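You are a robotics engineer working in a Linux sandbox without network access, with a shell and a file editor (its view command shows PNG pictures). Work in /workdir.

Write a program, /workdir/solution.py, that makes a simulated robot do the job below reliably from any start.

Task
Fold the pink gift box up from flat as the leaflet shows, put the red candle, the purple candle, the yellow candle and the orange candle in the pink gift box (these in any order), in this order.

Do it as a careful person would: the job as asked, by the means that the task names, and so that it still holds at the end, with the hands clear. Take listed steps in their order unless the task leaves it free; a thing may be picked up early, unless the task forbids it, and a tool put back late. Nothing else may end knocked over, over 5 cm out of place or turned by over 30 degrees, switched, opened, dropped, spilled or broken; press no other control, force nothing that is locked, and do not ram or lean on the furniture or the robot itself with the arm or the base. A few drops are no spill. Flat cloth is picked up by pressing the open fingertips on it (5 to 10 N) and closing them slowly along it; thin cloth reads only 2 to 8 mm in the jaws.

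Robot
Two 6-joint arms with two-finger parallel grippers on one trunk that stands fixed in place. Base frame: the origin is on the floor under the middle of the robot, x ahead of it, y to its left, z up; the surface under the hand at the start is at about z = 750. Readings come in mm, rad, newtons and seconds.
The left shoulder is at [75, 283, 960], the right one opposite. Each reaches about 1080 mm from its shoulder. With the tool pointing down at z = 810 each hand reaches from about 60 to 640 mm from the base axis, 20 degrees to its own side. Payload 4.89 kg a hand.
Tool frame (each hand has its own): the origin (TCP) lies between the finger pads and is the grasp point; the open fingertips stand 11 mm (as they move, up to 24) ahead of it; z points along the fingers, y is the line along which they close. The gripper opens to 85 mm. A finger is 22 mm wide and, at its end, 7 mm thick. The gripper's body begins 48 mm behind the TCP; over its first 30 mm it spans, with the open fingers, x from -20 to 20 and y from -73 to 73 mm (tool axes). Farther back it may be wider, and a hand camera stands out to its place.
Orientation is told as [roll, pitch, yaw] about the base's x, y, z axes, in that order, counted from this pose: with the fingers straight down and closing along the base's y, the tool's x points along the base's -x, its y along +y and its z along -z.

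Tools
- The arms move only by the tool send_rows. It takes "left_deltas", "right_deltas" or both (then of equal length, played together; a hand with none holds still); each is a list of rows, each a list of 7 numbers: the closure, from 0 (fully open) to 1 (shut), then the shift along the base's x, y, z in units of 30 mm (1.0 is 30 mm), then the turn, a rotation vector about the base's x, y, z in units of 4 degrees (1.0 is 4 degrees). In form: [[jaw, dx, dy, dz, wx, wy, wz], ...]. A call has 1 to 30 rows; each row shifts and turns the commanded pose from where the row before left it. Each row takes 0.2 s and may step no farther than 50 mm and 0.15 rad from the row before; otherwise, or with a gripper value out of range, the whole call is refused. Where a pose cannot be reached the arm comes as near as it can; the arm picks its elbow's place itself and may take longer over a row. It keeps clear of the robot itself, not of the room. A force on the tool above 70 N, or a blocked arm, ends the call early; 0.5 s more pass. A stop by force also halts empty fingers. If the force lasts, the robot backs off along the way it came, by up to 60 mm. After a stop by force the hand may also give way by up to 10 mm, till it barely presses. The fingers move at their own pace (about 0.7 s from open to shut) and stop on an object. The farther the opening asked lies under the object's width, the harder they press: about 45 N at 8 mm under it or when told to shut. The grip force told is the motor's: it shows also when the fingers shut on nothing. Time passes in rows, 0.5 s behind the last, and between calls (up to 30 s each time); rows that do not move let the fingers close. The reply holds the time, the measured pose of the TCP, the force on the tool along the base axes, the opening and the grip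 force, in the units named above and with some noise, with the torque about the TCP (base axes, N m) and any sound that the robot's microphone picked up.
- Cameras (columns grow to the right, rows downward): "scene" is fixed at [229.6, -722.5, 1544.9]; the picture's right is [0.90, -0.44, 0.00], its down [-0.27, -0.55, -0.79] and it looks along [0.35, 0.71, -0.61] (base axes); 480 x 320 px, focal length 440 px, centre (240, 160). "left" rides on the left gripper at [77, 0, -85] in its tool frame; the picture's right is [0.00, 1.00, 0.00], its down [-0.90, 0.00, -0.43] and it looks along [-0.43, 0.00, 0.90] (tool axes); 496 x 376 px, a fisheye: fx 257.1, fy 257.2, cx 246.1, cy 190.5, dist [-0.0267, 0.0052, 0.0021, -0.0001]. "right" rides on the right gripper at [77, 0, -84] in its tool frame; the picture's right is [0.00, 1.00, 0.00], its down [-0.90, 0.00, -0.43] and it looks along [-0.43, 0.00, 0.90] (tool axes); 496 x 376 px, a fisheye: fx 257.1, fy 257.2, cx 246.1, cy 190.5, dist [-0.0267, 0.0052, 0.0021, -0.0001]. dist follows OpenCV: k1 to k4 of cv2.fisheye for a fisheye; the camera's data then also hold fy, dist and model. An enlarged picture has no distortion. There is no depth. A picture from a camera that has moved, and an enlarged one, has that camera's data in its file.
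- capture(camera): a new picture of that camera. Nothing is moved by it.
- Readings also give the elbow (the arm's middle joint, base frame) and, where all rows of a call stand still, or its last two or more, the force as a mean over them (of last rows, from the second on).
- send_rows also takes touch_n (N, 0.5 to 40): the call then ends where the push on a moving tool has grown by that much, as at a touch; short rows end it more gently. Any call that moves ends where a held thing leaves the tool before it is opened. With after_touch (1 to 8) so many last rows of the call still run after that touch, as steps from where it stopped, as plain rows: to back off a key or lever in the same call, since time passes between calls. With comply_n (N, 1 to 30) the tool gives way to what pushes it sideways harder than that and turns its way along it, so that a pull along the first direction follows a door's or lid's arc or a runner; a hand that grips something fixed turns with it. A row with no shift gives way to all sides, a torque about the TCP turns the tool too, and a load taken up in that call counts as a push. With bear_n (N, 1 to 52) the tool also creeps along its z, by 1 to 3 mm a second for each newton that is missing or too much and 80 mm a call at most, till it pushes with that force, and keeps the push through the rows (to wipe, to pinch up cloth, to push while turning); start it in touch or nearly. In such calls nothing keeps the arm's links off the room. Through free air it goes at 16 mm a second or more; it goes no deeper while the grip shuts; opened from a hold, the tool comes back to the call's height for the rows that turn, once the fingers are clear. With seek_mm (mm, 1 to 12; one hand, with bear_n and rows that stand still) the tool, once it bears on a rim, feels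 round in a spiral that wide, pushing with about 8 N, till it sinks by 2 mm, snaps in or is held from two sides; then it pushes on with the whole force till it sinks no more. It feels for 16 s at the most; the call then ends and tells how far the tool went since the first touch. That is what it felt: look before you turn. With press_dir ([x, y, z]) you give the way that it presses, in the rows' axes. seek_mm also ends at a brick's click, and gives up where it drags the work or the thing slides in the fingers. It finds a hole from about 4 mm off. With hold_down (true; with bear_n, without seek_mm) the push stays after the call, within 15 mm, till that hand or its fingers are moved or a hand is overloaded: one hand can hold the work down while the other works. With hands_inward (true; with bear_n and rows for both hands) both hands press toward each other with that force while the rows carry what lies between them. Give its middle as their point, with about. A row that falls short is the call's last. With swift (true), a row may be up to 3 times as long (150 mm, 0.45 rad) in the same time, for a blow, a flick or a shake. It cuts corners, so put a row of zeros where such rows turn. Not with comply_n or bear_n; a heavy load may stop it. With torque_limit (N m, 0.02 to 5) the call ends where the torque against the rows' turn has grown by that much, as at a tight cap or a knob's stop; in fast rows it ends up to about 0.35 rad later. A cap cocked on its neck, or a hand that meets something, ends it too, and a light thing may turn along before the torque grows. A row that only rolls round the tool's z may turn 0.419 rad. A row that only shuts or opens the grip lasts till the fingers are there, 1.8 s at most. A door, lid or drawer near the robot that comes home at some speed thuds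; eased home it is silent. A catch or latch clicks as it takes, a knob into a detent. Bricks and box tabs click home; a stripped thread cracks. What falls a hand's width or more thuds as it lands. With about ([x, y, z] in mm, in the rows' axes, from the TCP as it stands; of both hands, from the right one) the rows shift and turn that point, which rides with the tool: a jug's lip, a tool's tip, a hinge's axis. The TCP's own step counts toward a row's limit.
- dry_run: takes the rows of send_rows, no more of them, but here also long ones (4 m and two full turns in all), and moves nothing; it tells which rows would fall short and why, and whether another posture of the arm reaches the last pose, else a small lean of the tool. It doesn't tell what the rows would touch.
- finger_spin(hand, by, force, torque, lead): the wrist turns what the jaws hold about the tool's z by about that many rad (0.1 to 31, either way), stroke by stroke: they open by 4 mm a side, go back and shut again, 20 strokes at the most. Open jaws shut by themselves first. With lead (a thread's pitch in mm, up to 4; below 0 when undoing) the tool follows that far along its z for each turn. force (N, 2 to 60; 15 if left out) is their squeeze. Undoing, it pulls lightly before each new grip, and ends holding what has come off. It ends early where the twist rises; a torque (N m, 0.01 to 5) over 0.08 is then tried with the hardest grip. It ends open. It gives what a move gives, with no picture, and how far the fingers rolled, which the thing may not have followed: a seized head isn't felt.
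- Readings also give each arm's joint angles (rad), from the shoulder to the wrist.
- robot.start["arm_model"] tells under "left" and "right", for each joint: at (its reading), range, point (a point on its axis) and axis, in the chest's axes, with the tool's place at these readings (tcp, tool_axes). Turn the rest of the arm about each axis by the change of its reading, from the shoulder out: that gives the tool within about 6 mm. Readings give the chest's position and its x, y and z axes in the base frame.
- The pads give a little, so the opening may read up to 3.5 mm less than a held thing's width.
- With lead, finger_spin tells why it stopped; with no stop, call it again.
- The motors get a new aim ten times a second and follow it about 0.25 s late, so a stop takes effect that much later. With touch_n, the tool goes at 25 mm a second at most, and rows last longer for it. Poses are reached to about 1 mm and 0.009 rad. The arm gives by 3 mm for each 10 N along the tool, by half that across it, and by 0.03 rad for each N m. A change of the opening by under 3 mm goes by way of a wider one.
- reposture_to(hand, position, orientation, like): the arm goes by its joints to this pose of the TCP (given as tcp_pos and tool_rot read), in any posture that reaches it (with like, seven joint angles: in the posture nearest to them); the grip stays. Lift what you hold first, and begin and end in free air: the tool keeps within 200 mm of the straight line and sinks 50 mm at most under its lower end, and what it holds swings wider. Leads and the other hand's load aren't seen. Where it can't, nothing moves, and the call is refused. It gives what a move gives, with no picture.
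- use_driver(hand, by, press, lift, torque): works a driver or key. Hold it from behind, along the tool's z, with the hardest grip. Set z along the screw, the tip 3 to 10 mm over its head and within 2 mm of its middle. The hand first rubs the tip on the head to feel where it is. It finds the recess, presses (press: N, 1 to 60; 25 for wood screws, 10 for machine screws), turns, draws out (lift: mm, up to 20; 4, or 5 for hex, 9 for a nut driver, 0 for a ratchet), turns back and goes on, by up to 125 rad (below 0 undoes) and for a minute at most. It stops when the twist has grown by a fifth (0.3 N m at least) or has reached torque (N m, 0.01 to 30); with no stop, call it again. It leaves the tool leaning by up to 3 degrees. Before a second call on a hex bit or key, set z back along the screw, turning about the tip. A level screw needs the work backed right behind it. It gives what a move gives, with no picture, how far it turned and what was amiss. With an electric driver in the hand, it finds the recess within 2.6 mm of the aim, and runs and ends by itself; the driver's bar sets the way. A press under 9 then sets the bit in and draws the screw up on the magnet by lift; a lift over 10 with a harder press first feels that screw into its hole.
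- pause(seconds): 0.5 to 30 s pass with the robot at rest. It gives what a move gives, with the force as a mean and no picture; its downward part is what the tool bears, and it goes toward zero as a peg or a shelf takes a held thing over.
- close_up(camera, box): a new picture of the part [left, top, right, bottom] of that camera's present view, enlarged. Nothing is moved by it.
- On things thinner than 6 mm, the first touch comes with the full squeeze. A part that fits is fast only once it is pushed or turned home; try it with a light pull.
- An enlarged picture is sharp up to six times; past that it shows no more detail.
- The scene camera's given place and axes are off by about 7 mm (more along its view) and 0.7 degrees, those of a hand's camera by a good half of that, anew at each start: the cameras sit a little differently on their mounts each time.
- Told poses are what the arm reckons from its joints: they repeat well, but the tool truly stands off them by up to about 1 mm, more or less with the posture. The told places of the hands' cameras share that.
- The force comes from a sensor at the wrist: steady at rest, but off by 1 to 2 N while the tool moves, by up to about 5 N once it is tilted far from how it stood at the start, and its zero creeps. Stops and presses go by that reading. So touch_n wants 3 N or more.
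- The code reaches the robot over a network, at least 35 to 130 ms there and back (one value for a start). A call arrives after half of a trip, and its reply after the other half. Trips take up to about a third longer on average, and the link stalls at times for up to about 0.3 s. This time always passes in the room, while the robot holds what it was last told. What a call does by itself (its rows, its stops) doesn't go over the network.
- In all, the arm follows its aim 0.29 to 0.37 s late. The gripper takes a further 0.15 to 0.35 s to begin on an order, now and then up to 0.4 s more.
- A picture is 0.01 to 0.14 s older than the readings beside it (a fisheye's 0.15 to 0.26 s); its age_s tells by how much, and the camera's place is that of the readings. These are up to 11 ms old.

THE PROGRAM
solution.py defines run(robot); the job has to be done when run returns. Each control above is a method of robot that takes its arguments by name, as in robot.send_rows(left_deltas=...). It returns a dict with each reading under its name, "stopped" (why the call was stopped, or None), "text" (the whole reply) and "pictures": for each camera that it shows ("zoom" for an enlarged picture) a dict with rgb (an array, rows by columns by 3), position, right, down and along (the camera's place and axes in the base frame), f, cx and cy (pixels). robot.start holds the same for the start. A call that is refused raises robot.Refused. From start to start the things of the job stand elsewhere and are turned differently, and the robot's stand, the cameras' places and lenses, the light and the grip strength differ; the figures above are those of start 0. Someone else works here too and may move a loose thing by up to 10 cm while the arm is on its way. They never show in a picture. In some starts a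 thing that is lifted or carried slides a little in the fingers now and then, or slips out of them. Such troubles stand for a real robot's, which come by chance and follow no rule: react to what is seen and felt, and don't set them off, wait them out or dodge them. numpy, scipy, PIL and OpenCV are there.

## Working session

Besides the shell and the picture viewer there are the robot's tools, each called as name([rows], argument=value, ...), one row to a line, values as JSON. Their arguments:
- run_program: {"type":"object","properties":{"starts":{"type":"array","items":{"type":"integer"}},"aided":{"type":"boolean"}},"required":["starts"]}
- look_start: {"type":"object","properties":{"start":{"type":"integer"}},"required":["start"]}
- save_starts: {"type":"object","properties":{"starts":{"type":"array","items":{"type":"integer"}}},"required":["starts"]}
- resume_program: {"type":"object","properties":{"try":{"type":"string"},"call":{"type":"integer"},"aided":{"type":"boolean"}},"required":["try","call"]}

Start 0 reads:
clock: 0.0
left_tcp_pos: [453.4, 329.3, 1001.9]
left_tool_rot: [0.0, 0.0, 0.001]
left_ft_force: [0.0, 0.0, 0.0]
left_moment: [0.0, 0.0, 0.0]
left_gripper_width: 85.3
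left_grasp_force: 0.1
left_joint angles: [-0.112, -0.209, 0.0, 2.122, 1.913, 1.571, -0.11]
left_elbow: [-27.0, 403.1, 1376.0]
right_tcp_pos: [554.9, -76.9, 1088.9]
right_tool_rot: [0.002, 0.0, 0.0]
right_ft_force: [0.0, 0.0, 0.0]
right_moment: [0.0, 0.0, 0.0]
right_gripper_width: 85.3
right_grasp_force: 0.0
right_joint angles: [0.382, 0.23, 0.0, 1.449, 1.681, 1.569, 0.382]
right_elbow: [148.0, -376.9, 1374.0]
chest position: [0.1, -0.1, 960.1]
chest axes: [[1.0, -0.0002, 0.0], [0.0002, 1.0, 0.0], [0.0, 0.0, 1.0]]
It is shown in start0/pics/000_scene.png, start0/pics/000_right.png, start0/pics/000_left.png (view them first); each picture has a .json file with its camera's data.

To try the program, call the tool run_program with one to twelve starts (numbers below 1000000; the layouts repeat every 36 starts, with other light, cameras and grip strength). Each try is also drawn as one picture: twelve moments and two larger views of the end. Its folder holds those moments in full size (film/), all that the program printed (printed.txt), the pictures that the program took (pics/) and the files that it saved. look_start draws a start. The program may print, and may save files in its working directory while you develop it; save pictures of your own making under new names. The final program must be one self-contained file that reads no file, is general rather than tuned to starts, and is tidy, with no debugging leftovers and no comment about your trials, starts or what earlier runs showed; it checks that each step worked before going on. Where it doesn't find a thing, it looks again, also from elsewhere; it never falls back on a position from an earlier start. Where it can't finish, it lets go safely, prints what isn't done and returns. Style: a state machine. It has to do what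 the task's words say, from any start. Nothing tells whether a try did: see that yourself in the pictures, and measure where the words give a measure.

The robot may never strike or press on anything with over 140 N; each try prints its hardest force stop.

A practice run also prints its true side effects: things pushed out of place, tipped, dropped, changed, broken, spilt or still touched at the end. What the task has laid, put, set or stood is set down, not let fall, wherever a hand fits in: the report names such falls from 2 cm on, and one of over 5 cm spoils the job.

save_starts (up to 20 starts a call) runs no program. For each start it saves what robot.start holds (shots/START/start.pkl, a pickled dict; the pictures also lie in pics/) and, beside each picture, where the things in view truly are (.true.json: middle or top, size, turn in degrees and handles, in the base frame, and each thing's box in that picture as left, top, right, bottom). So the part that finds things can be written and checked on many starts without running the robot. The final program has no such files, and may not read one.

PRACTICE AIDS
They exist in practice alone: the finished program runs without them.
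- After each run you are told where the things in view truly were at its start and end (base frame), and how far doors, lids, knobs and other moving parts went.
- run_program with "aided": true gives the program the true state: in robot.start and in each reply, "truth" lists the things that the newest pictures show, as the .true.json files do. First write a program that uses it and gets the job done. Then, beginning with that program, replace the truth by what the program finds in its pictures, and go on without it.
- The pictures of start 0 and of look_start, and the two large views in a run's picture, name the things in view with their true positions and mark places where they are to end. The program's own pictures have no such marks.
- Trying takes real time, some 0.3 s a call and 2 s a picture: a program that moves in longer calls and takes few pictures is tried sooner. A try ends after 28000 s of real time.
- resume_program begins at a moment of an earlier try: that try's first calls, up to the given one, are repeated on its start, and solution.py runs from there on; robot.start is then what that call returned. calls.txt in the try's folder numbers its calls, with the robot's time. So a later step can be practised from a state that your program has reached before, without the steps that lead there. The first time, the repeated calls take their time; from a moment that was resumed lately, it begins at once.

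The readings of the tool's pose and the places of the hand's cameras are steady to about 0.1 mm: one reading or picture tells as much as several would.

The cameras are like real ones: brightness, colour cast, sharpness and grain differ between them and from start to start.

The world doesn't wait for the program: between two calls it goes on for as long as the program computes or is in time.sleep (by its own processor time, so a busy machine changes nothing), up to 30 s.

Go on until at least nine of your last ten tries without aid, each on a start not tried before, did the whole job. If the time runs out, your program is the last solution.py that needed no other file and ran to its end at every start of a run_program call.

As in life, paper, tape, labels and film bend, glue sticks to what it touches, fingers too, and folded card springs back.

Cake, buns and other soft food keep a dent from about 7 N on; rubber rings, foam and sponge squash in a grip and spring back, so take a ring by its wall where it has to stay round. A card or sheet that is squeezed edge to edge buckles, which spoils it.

```bash
cd /workdir; ls -laR . | head -50; cat start0/pics/*.json; nproc; free -g; python3 -V
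```

```text
.:
total 16
drwxr-xr-x  4 agent agent 4096 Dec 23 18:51 .
drwxr-xr-x 22 root  root  4096 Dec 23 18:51 ..
drwxr-xr-x  2 agent agent 4096 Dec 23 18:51 pics
drwxr-xr-x  3 agent agent 4096 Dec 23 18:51 start0

./pics:
total 8
drwxr-xr-x 2 agent agent 4096 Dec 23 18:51 .
drwxr-xr-x 4 agent agent 4096 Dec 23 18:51 ..

./start0:
total 12
drwxr-xr-x 3 agent agent 4096 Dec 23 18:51 .
drwxr-xr-x 4 agent agent 4096 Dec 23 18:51 ..
drwxr-xr-x 2 agent agent 4096 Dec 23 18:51 pics

./start0/pics:
total 816
drwxr-xr-x 2 agent agent   4096 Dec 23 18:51 .
drwxr-xr-x 3 agent agent   4096 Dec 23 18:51 ..
-rw-r--r-- 1 agent agent    270 Jan  1  1970 000_left.json
-rw-r--r-- 1 agent agent 301692 Jan  1  1970 000_left.png
-rw-r--r-- 1 agent agent    268 Jan  1  1970 000_right.json
-rw-r--r-- 1 agent agent 277429 Jan  1  1970 000_right.png
-rw-r--r-- 1 agent agent    196 Jan  1  1970 000_scene.json
-rw-r--r-- 1 agent agent 231909 Jan  1  1970 000_scene.png
{"position": [376.7, 329.5, 1086.0], "right": [-0.0012, 1.0, 0.0011], "down": [0.9023, 0.0006, 0.4311], "along": [0.4311, 0.0015, -0.9023], "f": 257.1, "cx": 246.1, "cy": 190.5, "fy": 257.2, "dist": [-0.0267, 0.0052, 0.0021, -0.0001], "model": "fisheye", "age_s": 0.183}{"position": [478.5, -76.7, 1174.7], "right": [0.0008, 1.0, 0.0024], "down": [0.902, -0.0017, 0.4317], "along": [0.4317, 0.0018, -0.902], "f": 257.1, "cx": 246.1, "cy": 190.5, "fy": 257.2, "dist": [-0.0267, 0.0052, 0.0021, -0.0001], "model": "fisheye", "age_s": 0.216}{"position": [229.6, -722.5, 1544.9], "right": [0.8991, -0.4377, 0.0], "down": [-0.2674, -0.5493, -0.7916], "along": [0.3465, 0.7118, -0.611], "f": 439.6, "cx": 240.0, "cy": 160.0, "age_s": 0.102}2
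               total        used        free      shared  buff/cache   available
Mem:               3           0           3           0           0           3
Swap:              0           0           0
Python 3.13.15
```

View /workdir/start0/pics/000_scene.png

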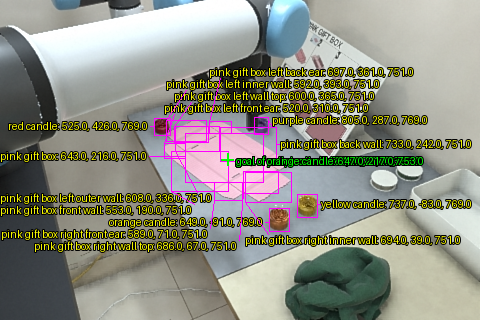

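View /workdir/start0/pics/000_right.png

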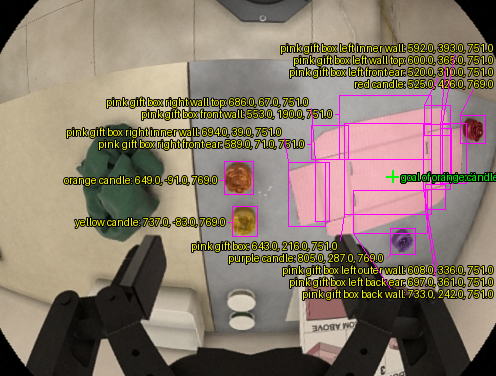

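View /workdir/start0/pics/000_left.png

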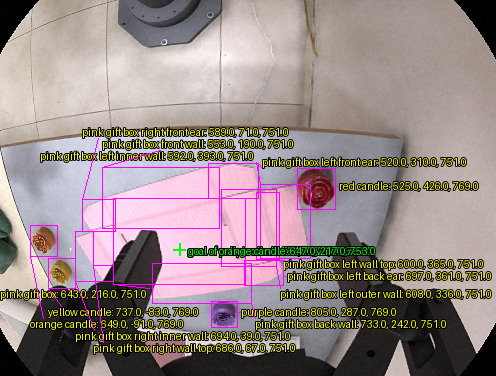

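save_starts(starts=[0,1,2,3,4,5,6,7,8,9,10,11,12,13,14,15,16,17,18,19])

```text
shots/0: start.pkl, pics/000_scene.true.json, pics/000_right.true.json, pics/000_left.true.json
shots/1: start.pkl, pics/000_scene.true.json, pics/000_right.true.json, pics/000_left.true.json
shots/2: start.pkl, pics/000_scene.true.json, pics/000_right.true.json, pics/000_left.true.json
shots/3: start.pkl, pics/000_scene.true.json, pics/000_right.true.json, pics/000_left.true.json
shots/4: start.pkl, pics/000_scene.true.json, pics/000_right.true.json, pics/000_left.true.json
shots/5: start.pkl, pics/000_scene.true.json, pics/000_right.true.json, pics/000_left.true.json
shots/6: start.pkl, pics/000_scene.true.json, pics/000_right.true.json, pics/000_left.true.json
shots/7: start.pkl, pics/000_scene.true.json, pics/000_right.true.json, pics/000_left.true.json
shots/8: start.pkl, pics/000_scene.true.json, pics/000_right.true.json, pics/000_left.true.json
shots/9: start.pkl, pics/000_scene.true.json, pics/000_right.true.json, pics/000_left.true.json
shots/10: start.pkl, pics/000_scene.true.json, pics/000_right.true.json, pics/000_left.true.json
shots/11: start.pkl, pics/000_scene.true.json, pics/000_right.true.json, pics/000_left.true.json
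shots/12: start.pkl, pics/000_scene.true.json, pics/000_right.true.json, pics/000_left.true.json
shots/13: start.pkl, pics/000_scene.true.json, pics/000_right.true.json, pics/000_left.true.json
shots/14: start.pkl, pics/000_scene.true.json, pics/000_right.true.json, pics/000_left.true.json
shots/15: start.pkl, pics/000_scene.true.json, pics/000_right.true.json, pics/000_left.true.json
shots/16: start.pkl, pics/000_scene.true.json, pics/000_right.true.json, pics/000_left.true.json
shots/17: start.pkl, pics/000_scene.true.json, pics/000_right.true.json, pics/000_left.true.json
shots/18: start.pkl, pics/000_scene.true.json, pics/000_right.true.json, pics/000_left.true.json
shots/19: start.pkl, pics/000_scene.true.json, pics/000_right.true.json, pics/000_left.true.json
```

```bash
cd /workdir; ls -R shots | head -40; cat shots/0/pics/*scene*.true.json
```

```text
shots:
0
1
10
11
12
13
14
15
16
17
18
19
2
3
4
5
6
7
8
9

shots/0:
pics
start.pkl

shots/0/pics:
000_left.json
000_left.png
000_left.true.json
000_right.json
000_right.png
000_right.true.json
000_scene.json
000_scene.png
000_scene.true.json

shots/1:
pics
start.pkl
{"time_s": 0.0, "things": [{"name": "pink gift box", "centre": [643.0, 216.0, 751.0], "size": [196.0, 133.0, 3.0], "yaw": -74.0, "tilt": 0, "foot_top_z": [750.0, 753.0], "box": [185, 133, 263, 182]}, {"name": "red candle", "centre": [525.0, 426.0, 769.0], "size": [48.0, 48.0, 39.0], "yaw": -64.0, "tilt": 0, "foot_top_z": [750.0, 789.0], "box": [154, 118, 170, 135]}, {"name": "pink gift box inside", "top": [647.0, 217.0, 753.0], "size": [152.0, 106.0], "yaw": -74.0}, {"name": "purple candle", "centre": [805.0, 287.0, 769.0], "size": [48.0, 48.0, 39.0], "yaw": 154.0, "tilt": 0, "foot_top_z": [750.0, 789.0], "box": [254, 117, 268, 134]}, {"name": "yellow candle",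 "centre": [737.0, -83.0, 769.0], "size": [48.0, 48.0, 39.0], "yaw": -169.0, "tilt": 0, "foot_top_z": [750.0, 789.0], "box": [297, 194, 317, 217]}, {"name": "orange candle", "centre": [649.0, -91.0, 769.0], "size": [48.0, 48.0, 39.0], "yaw": 158.0, "tilt": 0, "foot_top_z": [750.0, 789.0], "box": [269, 208, 289, 231]}, {"name": "pink gift box left front ear", "centre": [520.0, 310.0, 751.0], "handles": [[517.0, 335.0, 751.0]], "moves": "turns", "axis": [0.96, 0.28, 0.0], "pivot": [527.0, 281.0, 751.0], "now": 0.0, "shut_open": [90.0, 0.0], "box": [164, 143, 185, 158]}, {"name": "pink gift box left wall top", "centre": [600.0, 365.0, 751.0], "moves": "turns", "axis": [0.96, 0.28, 0.0], "pivot": [601.0, 361.0, 751.0], "now": 0.0, "shut_open": [90.0, 0.0], "box": [174, 126, 208, 142]}, {"name": "pink gift box left inner wall", "centre": [592.0, 393.0, 751.0], "handles": [[587.0, 410.0, 751.0]], "moves": "turns", "axis": [0.96, 0.28, 0.0], "pivot": [599.0, 368.0, 751.0], "now": 0.0, "shut_open": [90.0, 0.0], "box": [166, 120, 206, 141]}, {"name": "pink gift box left outer wall", "centre": [608.0, 336.0, 751.0], "moves": "turns", "axis": [0.96, 0.28, 0.0], "pivot": [616.0, 310.0, 751.0], "now": 0.0, "shut_open": [90.0, 0.0], "box": [175, 126, 219, 151]}, {"name": "pink gift box front wall", "centre": [553.0, 190.0, 751.0], "moves": "turns", "axis": [-0.28, 0.96, 0.0], "pivot": [579.0, 197.0, 751.0], "now": 0.0, "shut_open": [90.0, 0.0], "box": [171, 151, 228, 191]}, {"name": "pink gift box left back ear", "centre": [697.0, 361.0, 751.0], "handles": [[686.0, 384.0, 751.0]], "moves": "turns", "axis": [0.96, 0.28, 0.0], "pivot": [707.0, 333.0, 751.0], "now": 0.0, "shut_open": [90.0, 0.0], "box": [209, 121, 231, 133]}, {"name": "pink gift box right front ear", "centre": [589.0, 71.0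, 751.0], "handles": [[600.0, 48.0, 751.0]], "moves": "turns", "axis": [-0.96, -0.28, 0.0], "pivot": [579.0, 99.0, 751.0], "now": 0.0, "shut_open": [90.0, 0.0], "box": [214, 182, 242, 200]}, {"name": "pink gift box right inner wall", "centre": [694.0, 39.0, 751.0], "handles": [[699.0, 21.0, 751.0]], "moves": "turns", "axis": [-0.96, -0.28, 0.0], "pivot": [687.0, 64.0, 751.0], "now": 0.0, "shut_open": [90.0, 0.0], "box": [245, 172, 291, 202]}, {"name": "pink gift box back wall", "centre": [733.0, 242.0, 751.0], "moves": "turns", "axis": [0.28, -0.96, 0.0], "pivot": [707.0, 234.0, 751.0], "now": -0.0, "shut_open": [90.0, 0.0], "box": [220, 127, 276, 161]}, {"name": "pink gift box right wall top", "centre": [686.0, 67.0, 751.0], "moves": "turns", "axis": [-0.96, -0.28, 0.0], "pivot": [685.0, 70.0, 751.0], "now": 0.0, "shut_open": [90.0, 0.0], "box": [243, 171, 278, 193]}]}
```

save_starts(starts=[20,21,22,23,24,25,26,27,28,29,30,31,32,33,34,35])

```text
shots/20: start.pkl, pics/000_scene.true.json, pics/000_right.true.json, pics/000_left.true.json
shots/21: start.pkl, pics/000_scene.true.json, pics/000_right.true.json, pics/000_left.true.json
shots/22: start.pkl, pics/000_scene.true.json, pics/000_right.true.json, pics/000_left.true.json
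shots/23: start.pkl, pics/000_scene.true.json, pics/000_right.true.json, pics/000_left.true.json
shots/24: start.pkl, pics/000_scene.true.json, pics/000_right.true.json, pics/000_left.true.json
shots/25: start.pkl, pics/000_scene.true.json, pics/000_right.true.json, pics/000_left.true.json
shots/26: start.pkl, pics/000_scene.true.json, pics/000_right.true.json, pics/000_left.true.json
shots/27: start.pkl, pics/000_scene.true.json, pics/000_right.true.json, pics/000_left.true.json
shots/28: start.pkl, pics/000_scene.true.json, pics/000_right.true.json, pics/000_left.true.json
shots/29: start.pkl, pics/000_scene.true.json, pics/000_right.true.json, pics/000_left.true.json
shots/30: start.pkl, pics/000_scene.true.json, pics/000_right.true.json, pics/000_left.true.json
shots/31: start.pkl, pics/000_scene.true.json, pics/000_right.true.json, pics/000_left.true.json
shots/32: start.pkl, pics/000_scene.true.json, pics/000_right.true.json, pics/000_left.true.json
shots/33: start.pkl, pics/000_scene.true.json, pics/000_right.true.json, pics/000_left.true.json
shots/34: start.pkl, pics/000_scene.true.json, pics/000_right.true.json, pics/000_left.true.json
shots/35: start.pkl, pics/000_scene.true.json, pics/000_right.true.json, pics/000_left.true.json
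```

```bash
cd /workdir; python3 -c "
import pickle,json
s=pickle.load(open('shots/0/start.pkl','rb'))
for k,v in s.items():
    if k!='pictures': print(k,':',v)
for k,v in s['pictures'].items(): print(k,{a:(b if a!='rgb' else b.shape) for a,b in v.items()})
for c in ['left','right']:
  for t in json.load(open(f'shots/0/pics/000_{c}.true.json'))['things']: print(t)
"
python3 -c "
from PIL import Image
ims=[Image.open(f'/workdir/shots/0/pics/000_{c}.png') for c in ['scene','left','right']]
W=Image.new('RGB',(1984,1400))
W.paste(ims[0].resize((960,640),Image.LANCZOS),(0,0))
W.paste(ims[1].resize((992,752),Image.LANCZOS),(0,640))
W.paste(ims[2].resize((992,752),Image.LANCZOS),(992,640))
W.save('/tmp/a.png')
"
```

```text
stopped : None
text : clock: 0.0
left_tcp_pos: [453.4, 329.3, 1001.9]
left_tool_rot: [0.0, 0.0, 0.001]
left_ft_force: [0.0, 0.0, 0.0]
left_moment: [0.0, 0.0, 0.0]
left_gripper_width: 85.3
left_grasp_force: 0.1
left_joint angles: [-0.112, -0.209, 0.0, 2.122, 1.913, 1.571, -0.11]
left_elbow: [-27.0, 403.1, 1376.0]
right_tcp_pos: [554.9, -76.9, 1088.9]
right_tool_rot: [0.002, 0.0, 0.0]
right_ft_force: [0.0, 0.0, 0.0]
right_moment: [0.0, 0.0, 0.0]
right_gripper_width: 85.3
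right_grasp_force: 0.0
right_joint angles: [0.382, 0.23, 0.0, 1.449, 1.681, 1.569, 0.382]
right_elbow: [148.0, -376.9, 1374.0]
chest position: [0.1, -0.1, 960.1]
chest axes: [[1.0, -0.0002, 0.0], [0.0002, 1.0, 0.0], [0.0, 0.0, 1.0]]
clock : 0.0
left_tcp_pos : [453.4, 329.3, 1001.9]
left_tool_rot : [0.0, 0.0, 0.001]
left_ft_force : [0.0, 0.0, 0.0]
left_moment : [0.0, 0.0, 0.0]
left_gripper_width : 85.3
left_grasp_force : 0.1
left_joint angles : [-0.112, -0.209, 0.0, 2.122, 1.913, 1.571, -0.11]
left_elbow : [-27.0, 403.1, 1376.0]
right_tcp_pos : [554.9, -76.9, 1088.9]
right_tool_rot : [0.002, 0.0, 0.0]
right_ft_force : [0.0, 0.0, 0.0]
right_moment : [0.0, 0.0, 0.0]
right_gripper_width : 85.3
right_grasp_force : 0.0
right_joint angles : [0.382, 0.23, 0.0, 1.449, 1.681, 1.569, 0.382]
right_elbow : [148.0, -376.9, 1374.0]
chest position : [0.1, -0.1, 960.1]
chest axes : [[1.0, -0.0002, 0.0], [0.0002, 1.0, 0.0], [0.0, 0.0, 1.0]]
arm_model : {'left': {'at': [-0.11188, -0.20926, 0.0, 2.12319, 1.91358, 1.5708, -0.11048], 'range': [[-2.96706, 2.96706], [-1.65806, 1.95477], [0.0, 0.0], [0.03491, 2.86234], [-1.15192, 4.76475], [-2.96706, 2.96706], [-3.05433, 3.05433]], 'point': [[60.0, 420.0, 0.0], [75.4, 282.9, 0.0], [75.4, 282.9, 0.0], [-26.9, 403.2, 415.7], [339.9, 444.4, 283.9], [354.1, 318.2, 283.9], [453.4, 329.3, 183.8]], 'axis': [[0.0, 0.0, -1.0], [-0.1116, 0.9938, 0.0], [0.0, 0.0, 0.0], [-0.1116, 0.9938, 0.0], [0.1116, -0.9938, 0.0], [0.9938, 0.1116, -0.0003], [0.0003, 0.0001, 1.0]], 'slides': [False, False, False, False, False, False, False], 'tcp': [453.4, 329.3, 41.8], 'tool_axes': [[-1.0, -0.0014, 0.0003], [-0.0014, 1.0, -0.0001], [-0.0003, -0.0001, -1.0]]}, 'right': {'at': [0.38153, 0.23126, 0.0, 1.44915, 1.68145, 1.56975, 0.38205], 'range': [[-2.96706, 2.96706], [-1.65806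, 1.95477], [0.0, 0.0], [0.03491, 2.86234], [-1.15192, 4.76475], [-2.96706, 2.96706], [-3.05433, 3.05433]], 'point': [[60.0, -420.0, 0.0], [8.6, -291.9, 0.0], [8.6, -291.9, 0.0], [147.8, -377.2, 413.7], [509.4, -232.1, 370.8], [462.1, -114.3, 370.8], [555.0, -76.9, 270.9]], 'axis': [[0.0, 0.0, 1.0], [-0.3724, 0.9281, 0.0], [0.0, 0.0, 0.0], [-0.3724, 0.9281, 0.0], [0.3724, -0.9281, 0.0], [-0.9281, -0.3724, -0.001], [0.0006, 0.0013, -1.0]], 'slides': [False, False, False, False, False, False, False], 'tcp': [555.0, -76.7, 128.9], 'tool_axes': [[-1.0, 0.0004, -0.0006], [0.0004, 1.0, 0.0013], [0.0006, 0.0013, -1.0]]}}
scene {'position': array([ 229.6, -722.5, 1544.9]), 'right': array([ 0.8991, -0.4377,  0.    ]), 'down': array([-0.2674, -0.5493, -0.7916]), 'along': array([ 0.3465,  0.7118, -0.611 ]), 'f': 439.6, 'cx': 240.0, 'cy': 160.0, 'age_s': 0.102, 'rgb': (320, 480, 3)}
right {'position': array([ 478.5,  -76.7, 1174.7]), 'right': array([8.0e-04, 1.0e+00, 2.4e-03]), 'down': array([ 0.902 , -0.0017,  0.4317]), 'along': array([ 0.4317,  0.0018, -0.902 ]), 'f': 257.1, 'cx': 246.1, 'cy': 190.5, 'fy': 257.2, 'dist': array([-0.0267,  0.0052,  0.0021, -0.0001]), 'model': 'fisheye', 'age_s': 0.216, 'rgb': (376, 496, 3)}
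left {'position': array([ 376.7,  329.5, 1086. ]), 'right': array([-0.0012,  1.    ,  0.0011]), 'down': array([9.023e-01, 6.000e-04, 4.311e-01]), 'along': array([ 0.4311,  0.0015, -0.9023]), 'f': 257.1, 'cx': 246.1, 'cy': 190.5, 'fy': 257.2, 'dist': array([-0.0267,  0.0052,  0.0021, -0.0001]), 'model': 'fisheye', 'age_s': 0.183, 'rgb': (376, 496, 3)}
{'name': 'pink gift box', 'centre': [643.0, 216.0, 751.0], 'size': [196.0, 133.0, 3.0], 'yaw': -74.0, 'tilt': 0, 'foot_top_z': [750.0, 753.0], 'box': [113, 198, 245, 284]}
{'name': 'red candle', 'centre': [525.0, 426.0, 769.0], 'size': [48.0, 48.0, 39.0], 'yaw': -64.0, 'tilt': 0, 'foot_top_z': [750.0, 789.0], 'box': [297, 168, 335, 209]}
{'name': 'pink gift box inside', 'top': [647.0, 217.0, 753.0], 'size': [152.0, 106.0], 'yaw': -74.0}
{'name': 'purple candle', 'centre': [805.0, 287.0, 769.0], 'size': [48.0, 48.0, 39.0], 'yaw': 154.0, 'tilt': 0, 'foot_top_z': [750.0, 789.0], 'box': [211, 301, 237, 327]}
{'name': 'yellow candle', 'centre': [737.0, -83.0, 769.0], 'size': [48.0, 48.0, 39.0], 'yaw': -169.0, 'tilt': 0, 'foot_top_z': [750.0, 789.0], 'box': [48, 258, 75, 288]}
{'name': 'orange candle', 'centre': [649.0, -91.0, 769.0], 'size': [48.0, 48.0, 39.0], 'yaw': 158.0, 'tilt': 0, 'foot_top_z': [750.0, 789.0], 'box': [30, 225, 57, 256]}
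{'name': 'pink gift box left front ear', 'centre': [520.0, 310.0, 751.0], 'handles': [[517.0, 335.0, 751.0]], 'moves': 'turns', 'axis': [0.96, 0.28, 0.0], 'pivot': [527.0, 281.0, 751.0], 'now': 0.0, 'shut_open': [90.0, 0.0], 'box': [208, 163, 258, 198]}
{'name': 'pink gift box left wall top', 'centre': [600.0, 365.0, 751.0], 'moves': 'turns', 'axis': [0.96, 0.28, 0.0], 'pivot': [601.0, 361.0, 751.0], 'now': 0.0, 'shut_open': [90.0, 0.0], 'box': [256, 192, 279, 259]}
{'name': 'pink gift box left inner wall', 'centre': [592.0, 393.0, 751.0], 'handles': [[587.0, 410.0, 751.0]], 'moves': 'turns', 'axis': [0.96, 0.28, 0.0], 'pivot': [599.0, 368.0, 751.0], 'now': 0.0, 'shut_open': [90.0, 0.0], 'box': [260, 184, 310, 258]}
{'name': 'pink gift box left outer wall', 'centre': [608.0, 336.0, 751.0], 'moves': 'turns', 'axis': [0.96, 0.28, 0.0], 'pivot': [616.0, 310.0, 751.0], 'now': 0.0, 'shut_open': [90.0, 0.0], 'box': [221, 189, 276, 266]}
{'name': 'pink gift box front wall', 'centre': [553.0, 190.0, 751.0], 'moves': 'turns', 'axis': [-0.28, 0.96, 0.0], 'pivot': [579.0, 197.0, 751.0], 'now': 0.0, 'shut_open': [90.0, 0.0], 'box': [102, 167, 219, 228]}
{'name': 'pink gift box left back ear', 'centre': [697.0, 361.0, 751.0], 'handles': [[686.0, 384.0, 751.0]], 'moves': 'turns', 'axis': [0.96, 0.28, 0.0], 'pivot': [707.0, 333.0, 751.0], 'now': 0.0, 'shut_open': [90.0, 0.0], 'box': [244, 260, 283, 285]}
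{'name': 'pink gift box right front ear', 'centre': [589.0, 71.0, 751.0], 'handles': [[600.0, 48.0, 751.0]], 'moves': 'turns', 'axis': [-0.96, -0.28, 0.0], 'pivot': [579.0, 99.0, 751.0], 'now': 0.0, 'shut_open': [90.0, 0.0], 'box': [82, 199, 115, 231]}
{'name': 'pink gift box right inner wall', 'centre': [694.0, 39.0, 751.0], 'handles': [[699.0, 21.0, 751.0]], 'moves': 'turns', 'axis': [-0.96, -0.28, 0.0], 'pivot': [687.0, 64.0, 751.0], 'now': 0.0, 'shut_open': [90.0, 0.0], 'box': [75, 231, 113, 281]}
{'name': 'pink gift box back wall', 'centre': [733.0, 242.0, 751.0], 'moves': 'turns', 'axis': [0.28, -0.96, 0.0], 'pivot': [707.0, 234.0, 751.0], 'now': -0.0, 'shut_open': [90.0, 0.0], 'box': [152, 263, 251, 303]}
{'name': 'pink gift box right wall top', 'centre': [686.0, 67.0, 751.0], 'moves': 'turns', 'axis': [-0.96, -0.28, 0.0], 'pivot': [685.0, 70.0, 751.0], 'now': 0.0, 'shut_open': [90.0, 0.0], 'box': [93, 231, 113, 265]}
{'name': 'pink gift box', 'centre': [643.0, 216.0, 751.0], 'size': [196.0, 133.0, 3.0], 'yaw': -74.0, 'tilt': 0, 'foot_top_z': [750.0, 753.0], 'box': [344, 123, 431, 214]}
{'name': 'red candle', 'centre': [525.0, 426.0, 769.0], 'size': [48.0, 48.0, 39.0], 'yaw': -64.0, 'tilt': 0, 'foot_top_z': [750.0, 789.0], 'box': [460, 115, 485, 143]}
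{'name': 'pink gift box inside', 'top': [647.0, 217.0, 753.0], 'size': [152.0, 106.0], 'yaw': -74.0}
{'name': 'purple candle', 'centre': [805.0, 287.0, 769.0], 'size': [48.0, 48.0, 39.0], 'yaw': 154.0, 'tilt': 0, 'foot_top_z': [750.0, 789.0], 'box': [390, 228, 415, 254]}
{'name': 'yellow candle', 'centre': [737.0, -83.0, 769.0], 'size': [48.0, 48.0, 39.0], 'yaw': -169.0, 'tilt': 0, 'foot_top_z': [750.0, 789.0], 'box': [232, 206, 257, 236]}
{'name': 'orange candle', 'centre': [649.0, -91.0, 769.0], 'size': [48.0, 48.0, 39.0], 'yaw': 158.0, 'tilt': 0, 'foot_top_z': [750.0, 789.0], 'box': [224, 161, 253, 194]}
{'name': 'pink gift box left front ear', 'centre': [520.0, 310.0, 751.0], 'handles': [[517.0, 335.0, 751.0]], 'moves': 'turns', 'axis': [0.96, 0.28, 0.0], 'pivot': [527.0, 281.0, 751.0], 'now': 0.0, 'shut_open': [90.0, 0.0], 'box': [424, 105, 450, 135]}
{'name': 'pink gift box left wall top', 'centre': [600.0, 365.0, 751.0], 'moves': 'turns', 'axis': [0.96, 0.28, 0.0], 'pivot': [601.0, 361.0, 751.0], 'now': 0.0, 'shut_open': [90.0, 0.0], 'box': [440, 128, 451, 183]}
{'name': 'pink gift box left inner wall', 'centre': [592.0, 393.0, 751.0], 'handles': [[587.0, 410.0, 751.0]], 'moves': 'turns', 'axis': [0.96, 0.28, 0.0], 'pivot': [599.0, 368.0, 751.0], 'now': 0.0, 'shut_open': [90.0, 0.0], 'box': [442, 123, 466, 183]}
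{'name': 'pink gift box left outer wall', 'centre': [608.0, 336.0, 751.0], 'moves': 'turns', 'axis': [0.96, 0.28, 0.0], 'pivot': [616.0, 310.0, 751.0], 'now': 0.0, 'shut_open': [90.0, 0.0], 'box': [423, 124, 450, 189]}
{'name': 'pink gift box front wall', 'centre': [553.0, 190.0, 751.0], 'moves': 'turns', 'axis': [-0.28, 0.96, 0.0], 'pivot': [579.0, 197.0, 751.0], 'now': 0.0, 'shut_open': [90.0, 0.0], 'box': [339, 95, 431, 159]}
{'name': 'pink gift box left back ear', 'centre': [697.0, 361.0, 751.0], 'handles': [[686.0, 384.0, 751.0]], 'moves': 'turns', 'axis': [0.96, 0.28, 0.0], 'pivot': [707.0, 333.0, 751.0], 'now': 0.0, 'shut_open': [90.0, 0.0], 'box': [425, 184, 445, 209]}
{'name': 'pink gift box right front ear', 'centre': [589.0, 71.0, 751.0], 'handles': [[600.0, 48.0, 751.0]], 'moves': 'turns', 'axis': [-0.96, -0.28, 0.0], 'pivot': [579.0, 99.0, 751.0], 'now': 0.0, 'shut_open': [90.0, 0.0], 'box': [311, 125, 348, 159]}
{'name': 'pink gift box right inner wall', 'centre': [694.0, 39.0, 751.0], 'handles': [[699.0, 21.0, 751.0]], 'moves': 'turns', 'axis': [-0.96, -0.28, 0.0], 'pivot': [687.0, 64.0, 751.0], 'now': 0.0, 'shut_open': [90.0, 0.0], 'box': [288, 162, 325, 226]}
{'name': 'pink gift box back wall', 'centre': [733.0, 242.0, 751.0], 'moves': 'turns', 'axis': [0.28, -0.96, 0.0], 'pivot': [707.0, 234.0, 751.0], 'now': -0.0, 'shut_open': [90.0, 0.0], 'box': [353, 190, 427, 233]}
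{'name': 'pink gift box right wall top', 'centre': [686.0, 67.0, 751.0], 'moves': 'turns', 'axis': [-0.96, -0.28, 0.0], 'pivot': [685.0, 70.0, 751.0], 'now': 0.0, 'shut_open': [90.0, 0.0], 'box': [315, 162, 329, 221]}
```

View /tmp/a.png

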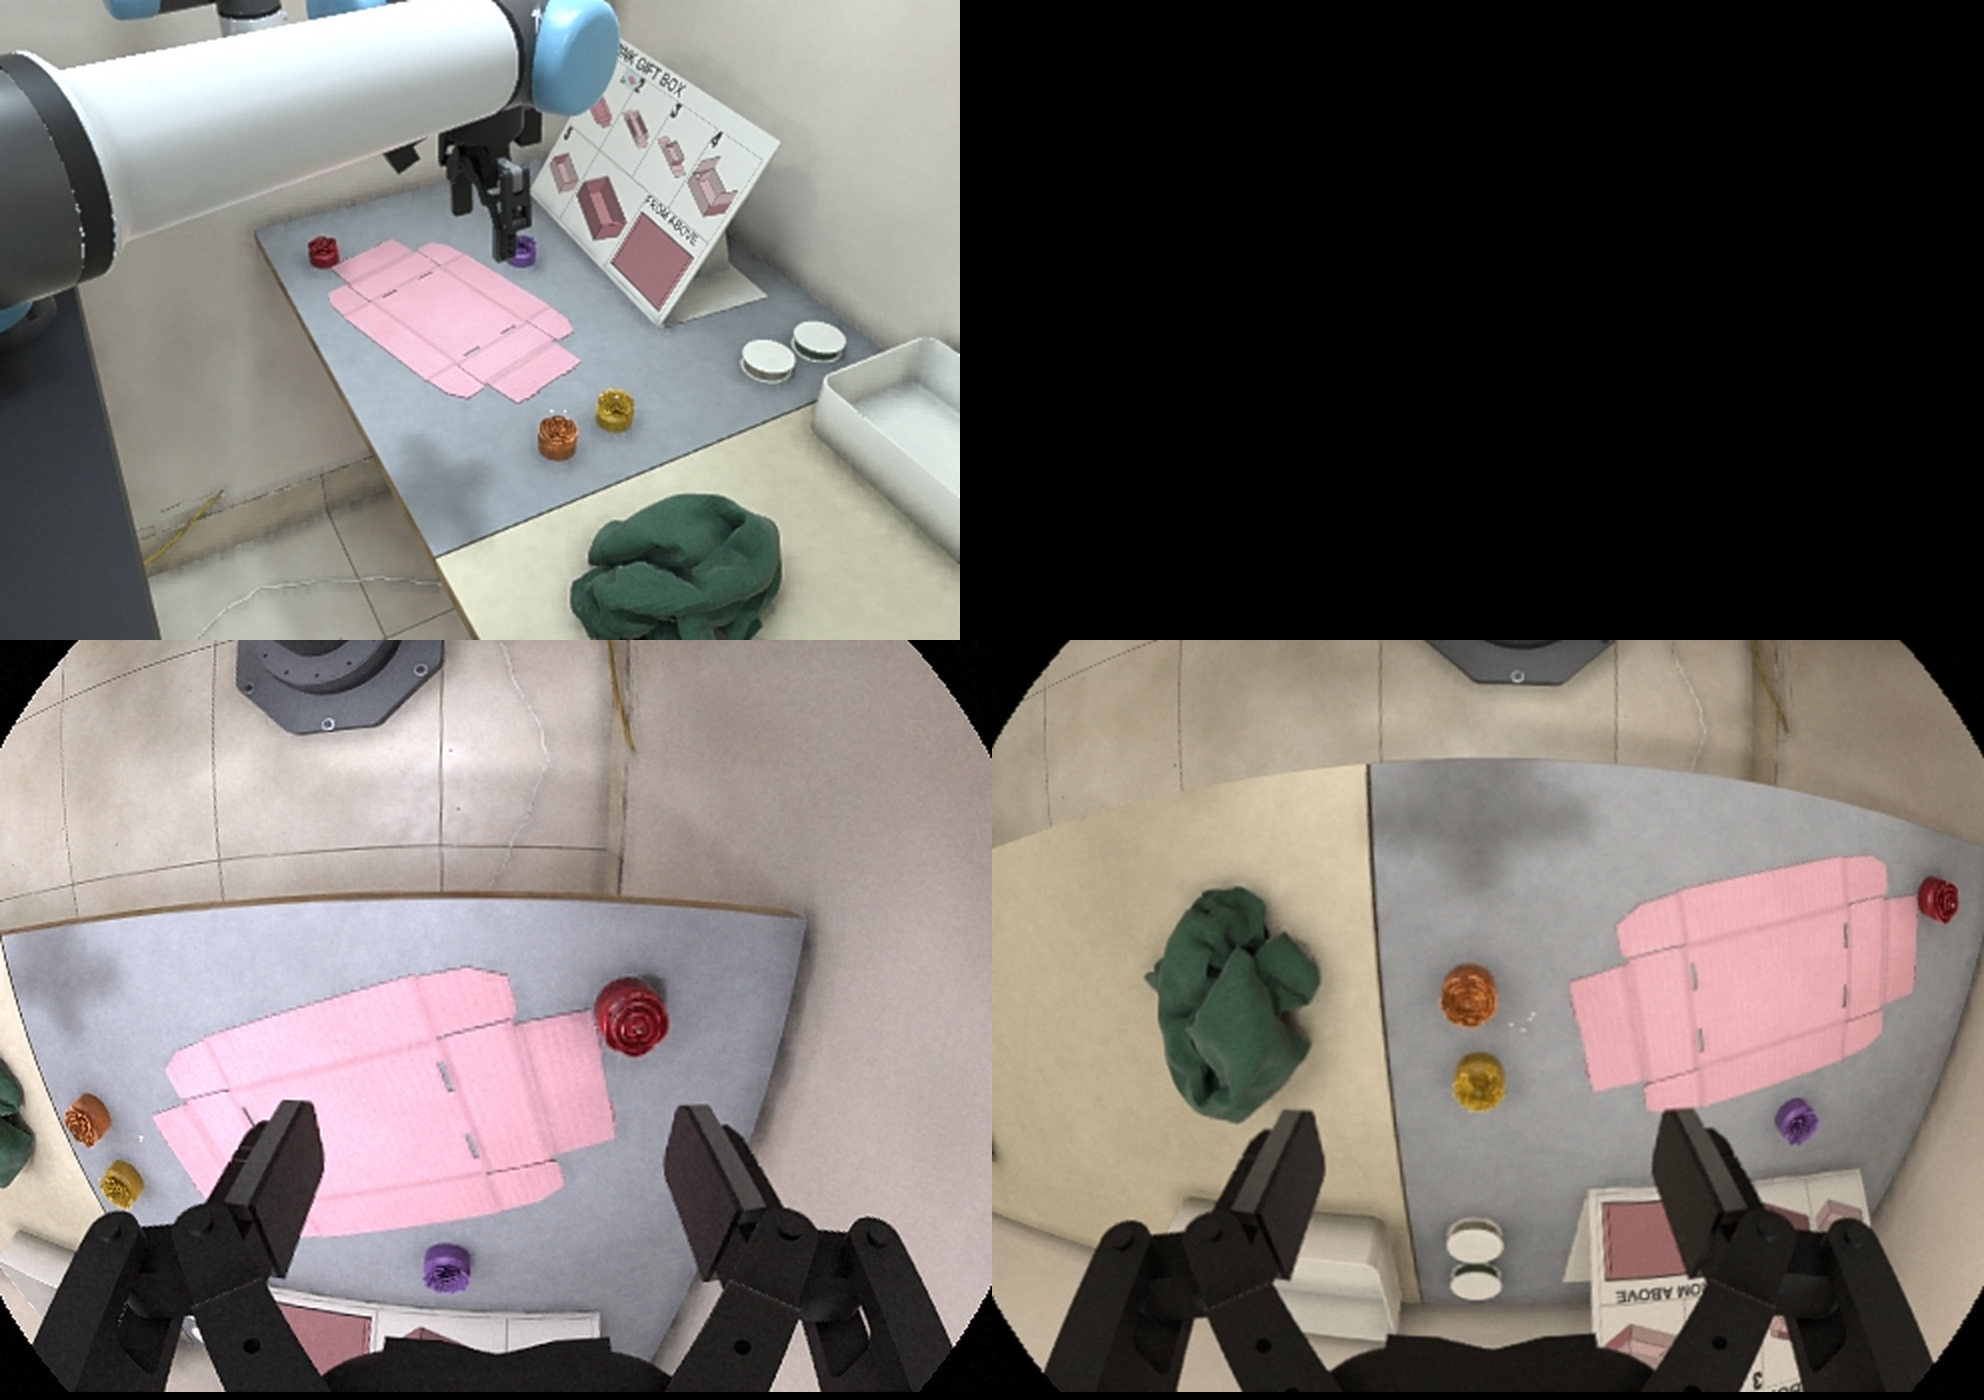

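```bash
cd /workdir; python3 -c "
from PIL import Image, ImageDraw
for p in range(2):
  W=Image.new('RGB',(480*4,320*5))
  for i in range(18):
    s=p*18+i
    im=Image.open(f'shots/{s}/pics/000_scene.png').convert('RGB'); ImageDraw.Draw(im).text((5,5),str(s),fill='red')
    W.paste(im,(480*(i%4),320*(i//4)))
  W.save(f'/tmp/m{p}.png')
import json,pickle
for s in range(36):
  T={}
  for c in ['scene','left','right']:
    for t in json.load(open(f'shots/{s}/pics/000_{c}.true.json'))['things']: T[t['name']]=t
  st=pickle.load(open(f'shots/{s}/start.pkl','rb'))
  b=T.get('pink gift box')
  print(s,b['centre'],b['size'],b['yaw'],T['pink gift box inside']['size'] if 'pink gift box inside' in T else None,[(n[:3],t['centre'],t['size'][0],t['size'][2]) for n,t in T.items() if 'pink' not in n], st['left_tcp_pos'],st['right_tcp_pos'],st['chest position'])
"
```

```text
0 [643.0, 216.0, 751.0] [196.0, 133.0, 3.0] -74.0 [152.0, 106.0] [('red', [525.0, 426.0, 769.0], 48.0, 39.0), ('pur', [805.0, 287.0, 769.0], 48.0, 39.0), ('yel', [737.0, -83.0, 769.0], 48.0, 39.0), ('ora', [649.0, -91.0, 769.0], 48.0, 39.0)] [453.4, 329.3, 1001.9] [554.9, -76.9, 1088.9] [0.1, -0.1, 960.1]Traceback (most recent call last):
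  File "<string>", line 17, in <module>
    print(s,b['centre'],b['size'],b['yaw'],T['pink gift box inside']['size'] if 'pink gift box inside' in T else None,[(n[:3],t['centre'],t['size'][0],t['size'][2]) for n,t in T.items() if 'pink' not in n], st['left_tcp_pos'],st['right_tcp_pos'],st['chest position'])
                                                                                                                                          ~^^^^^^^^
KeyError: 'size'
```

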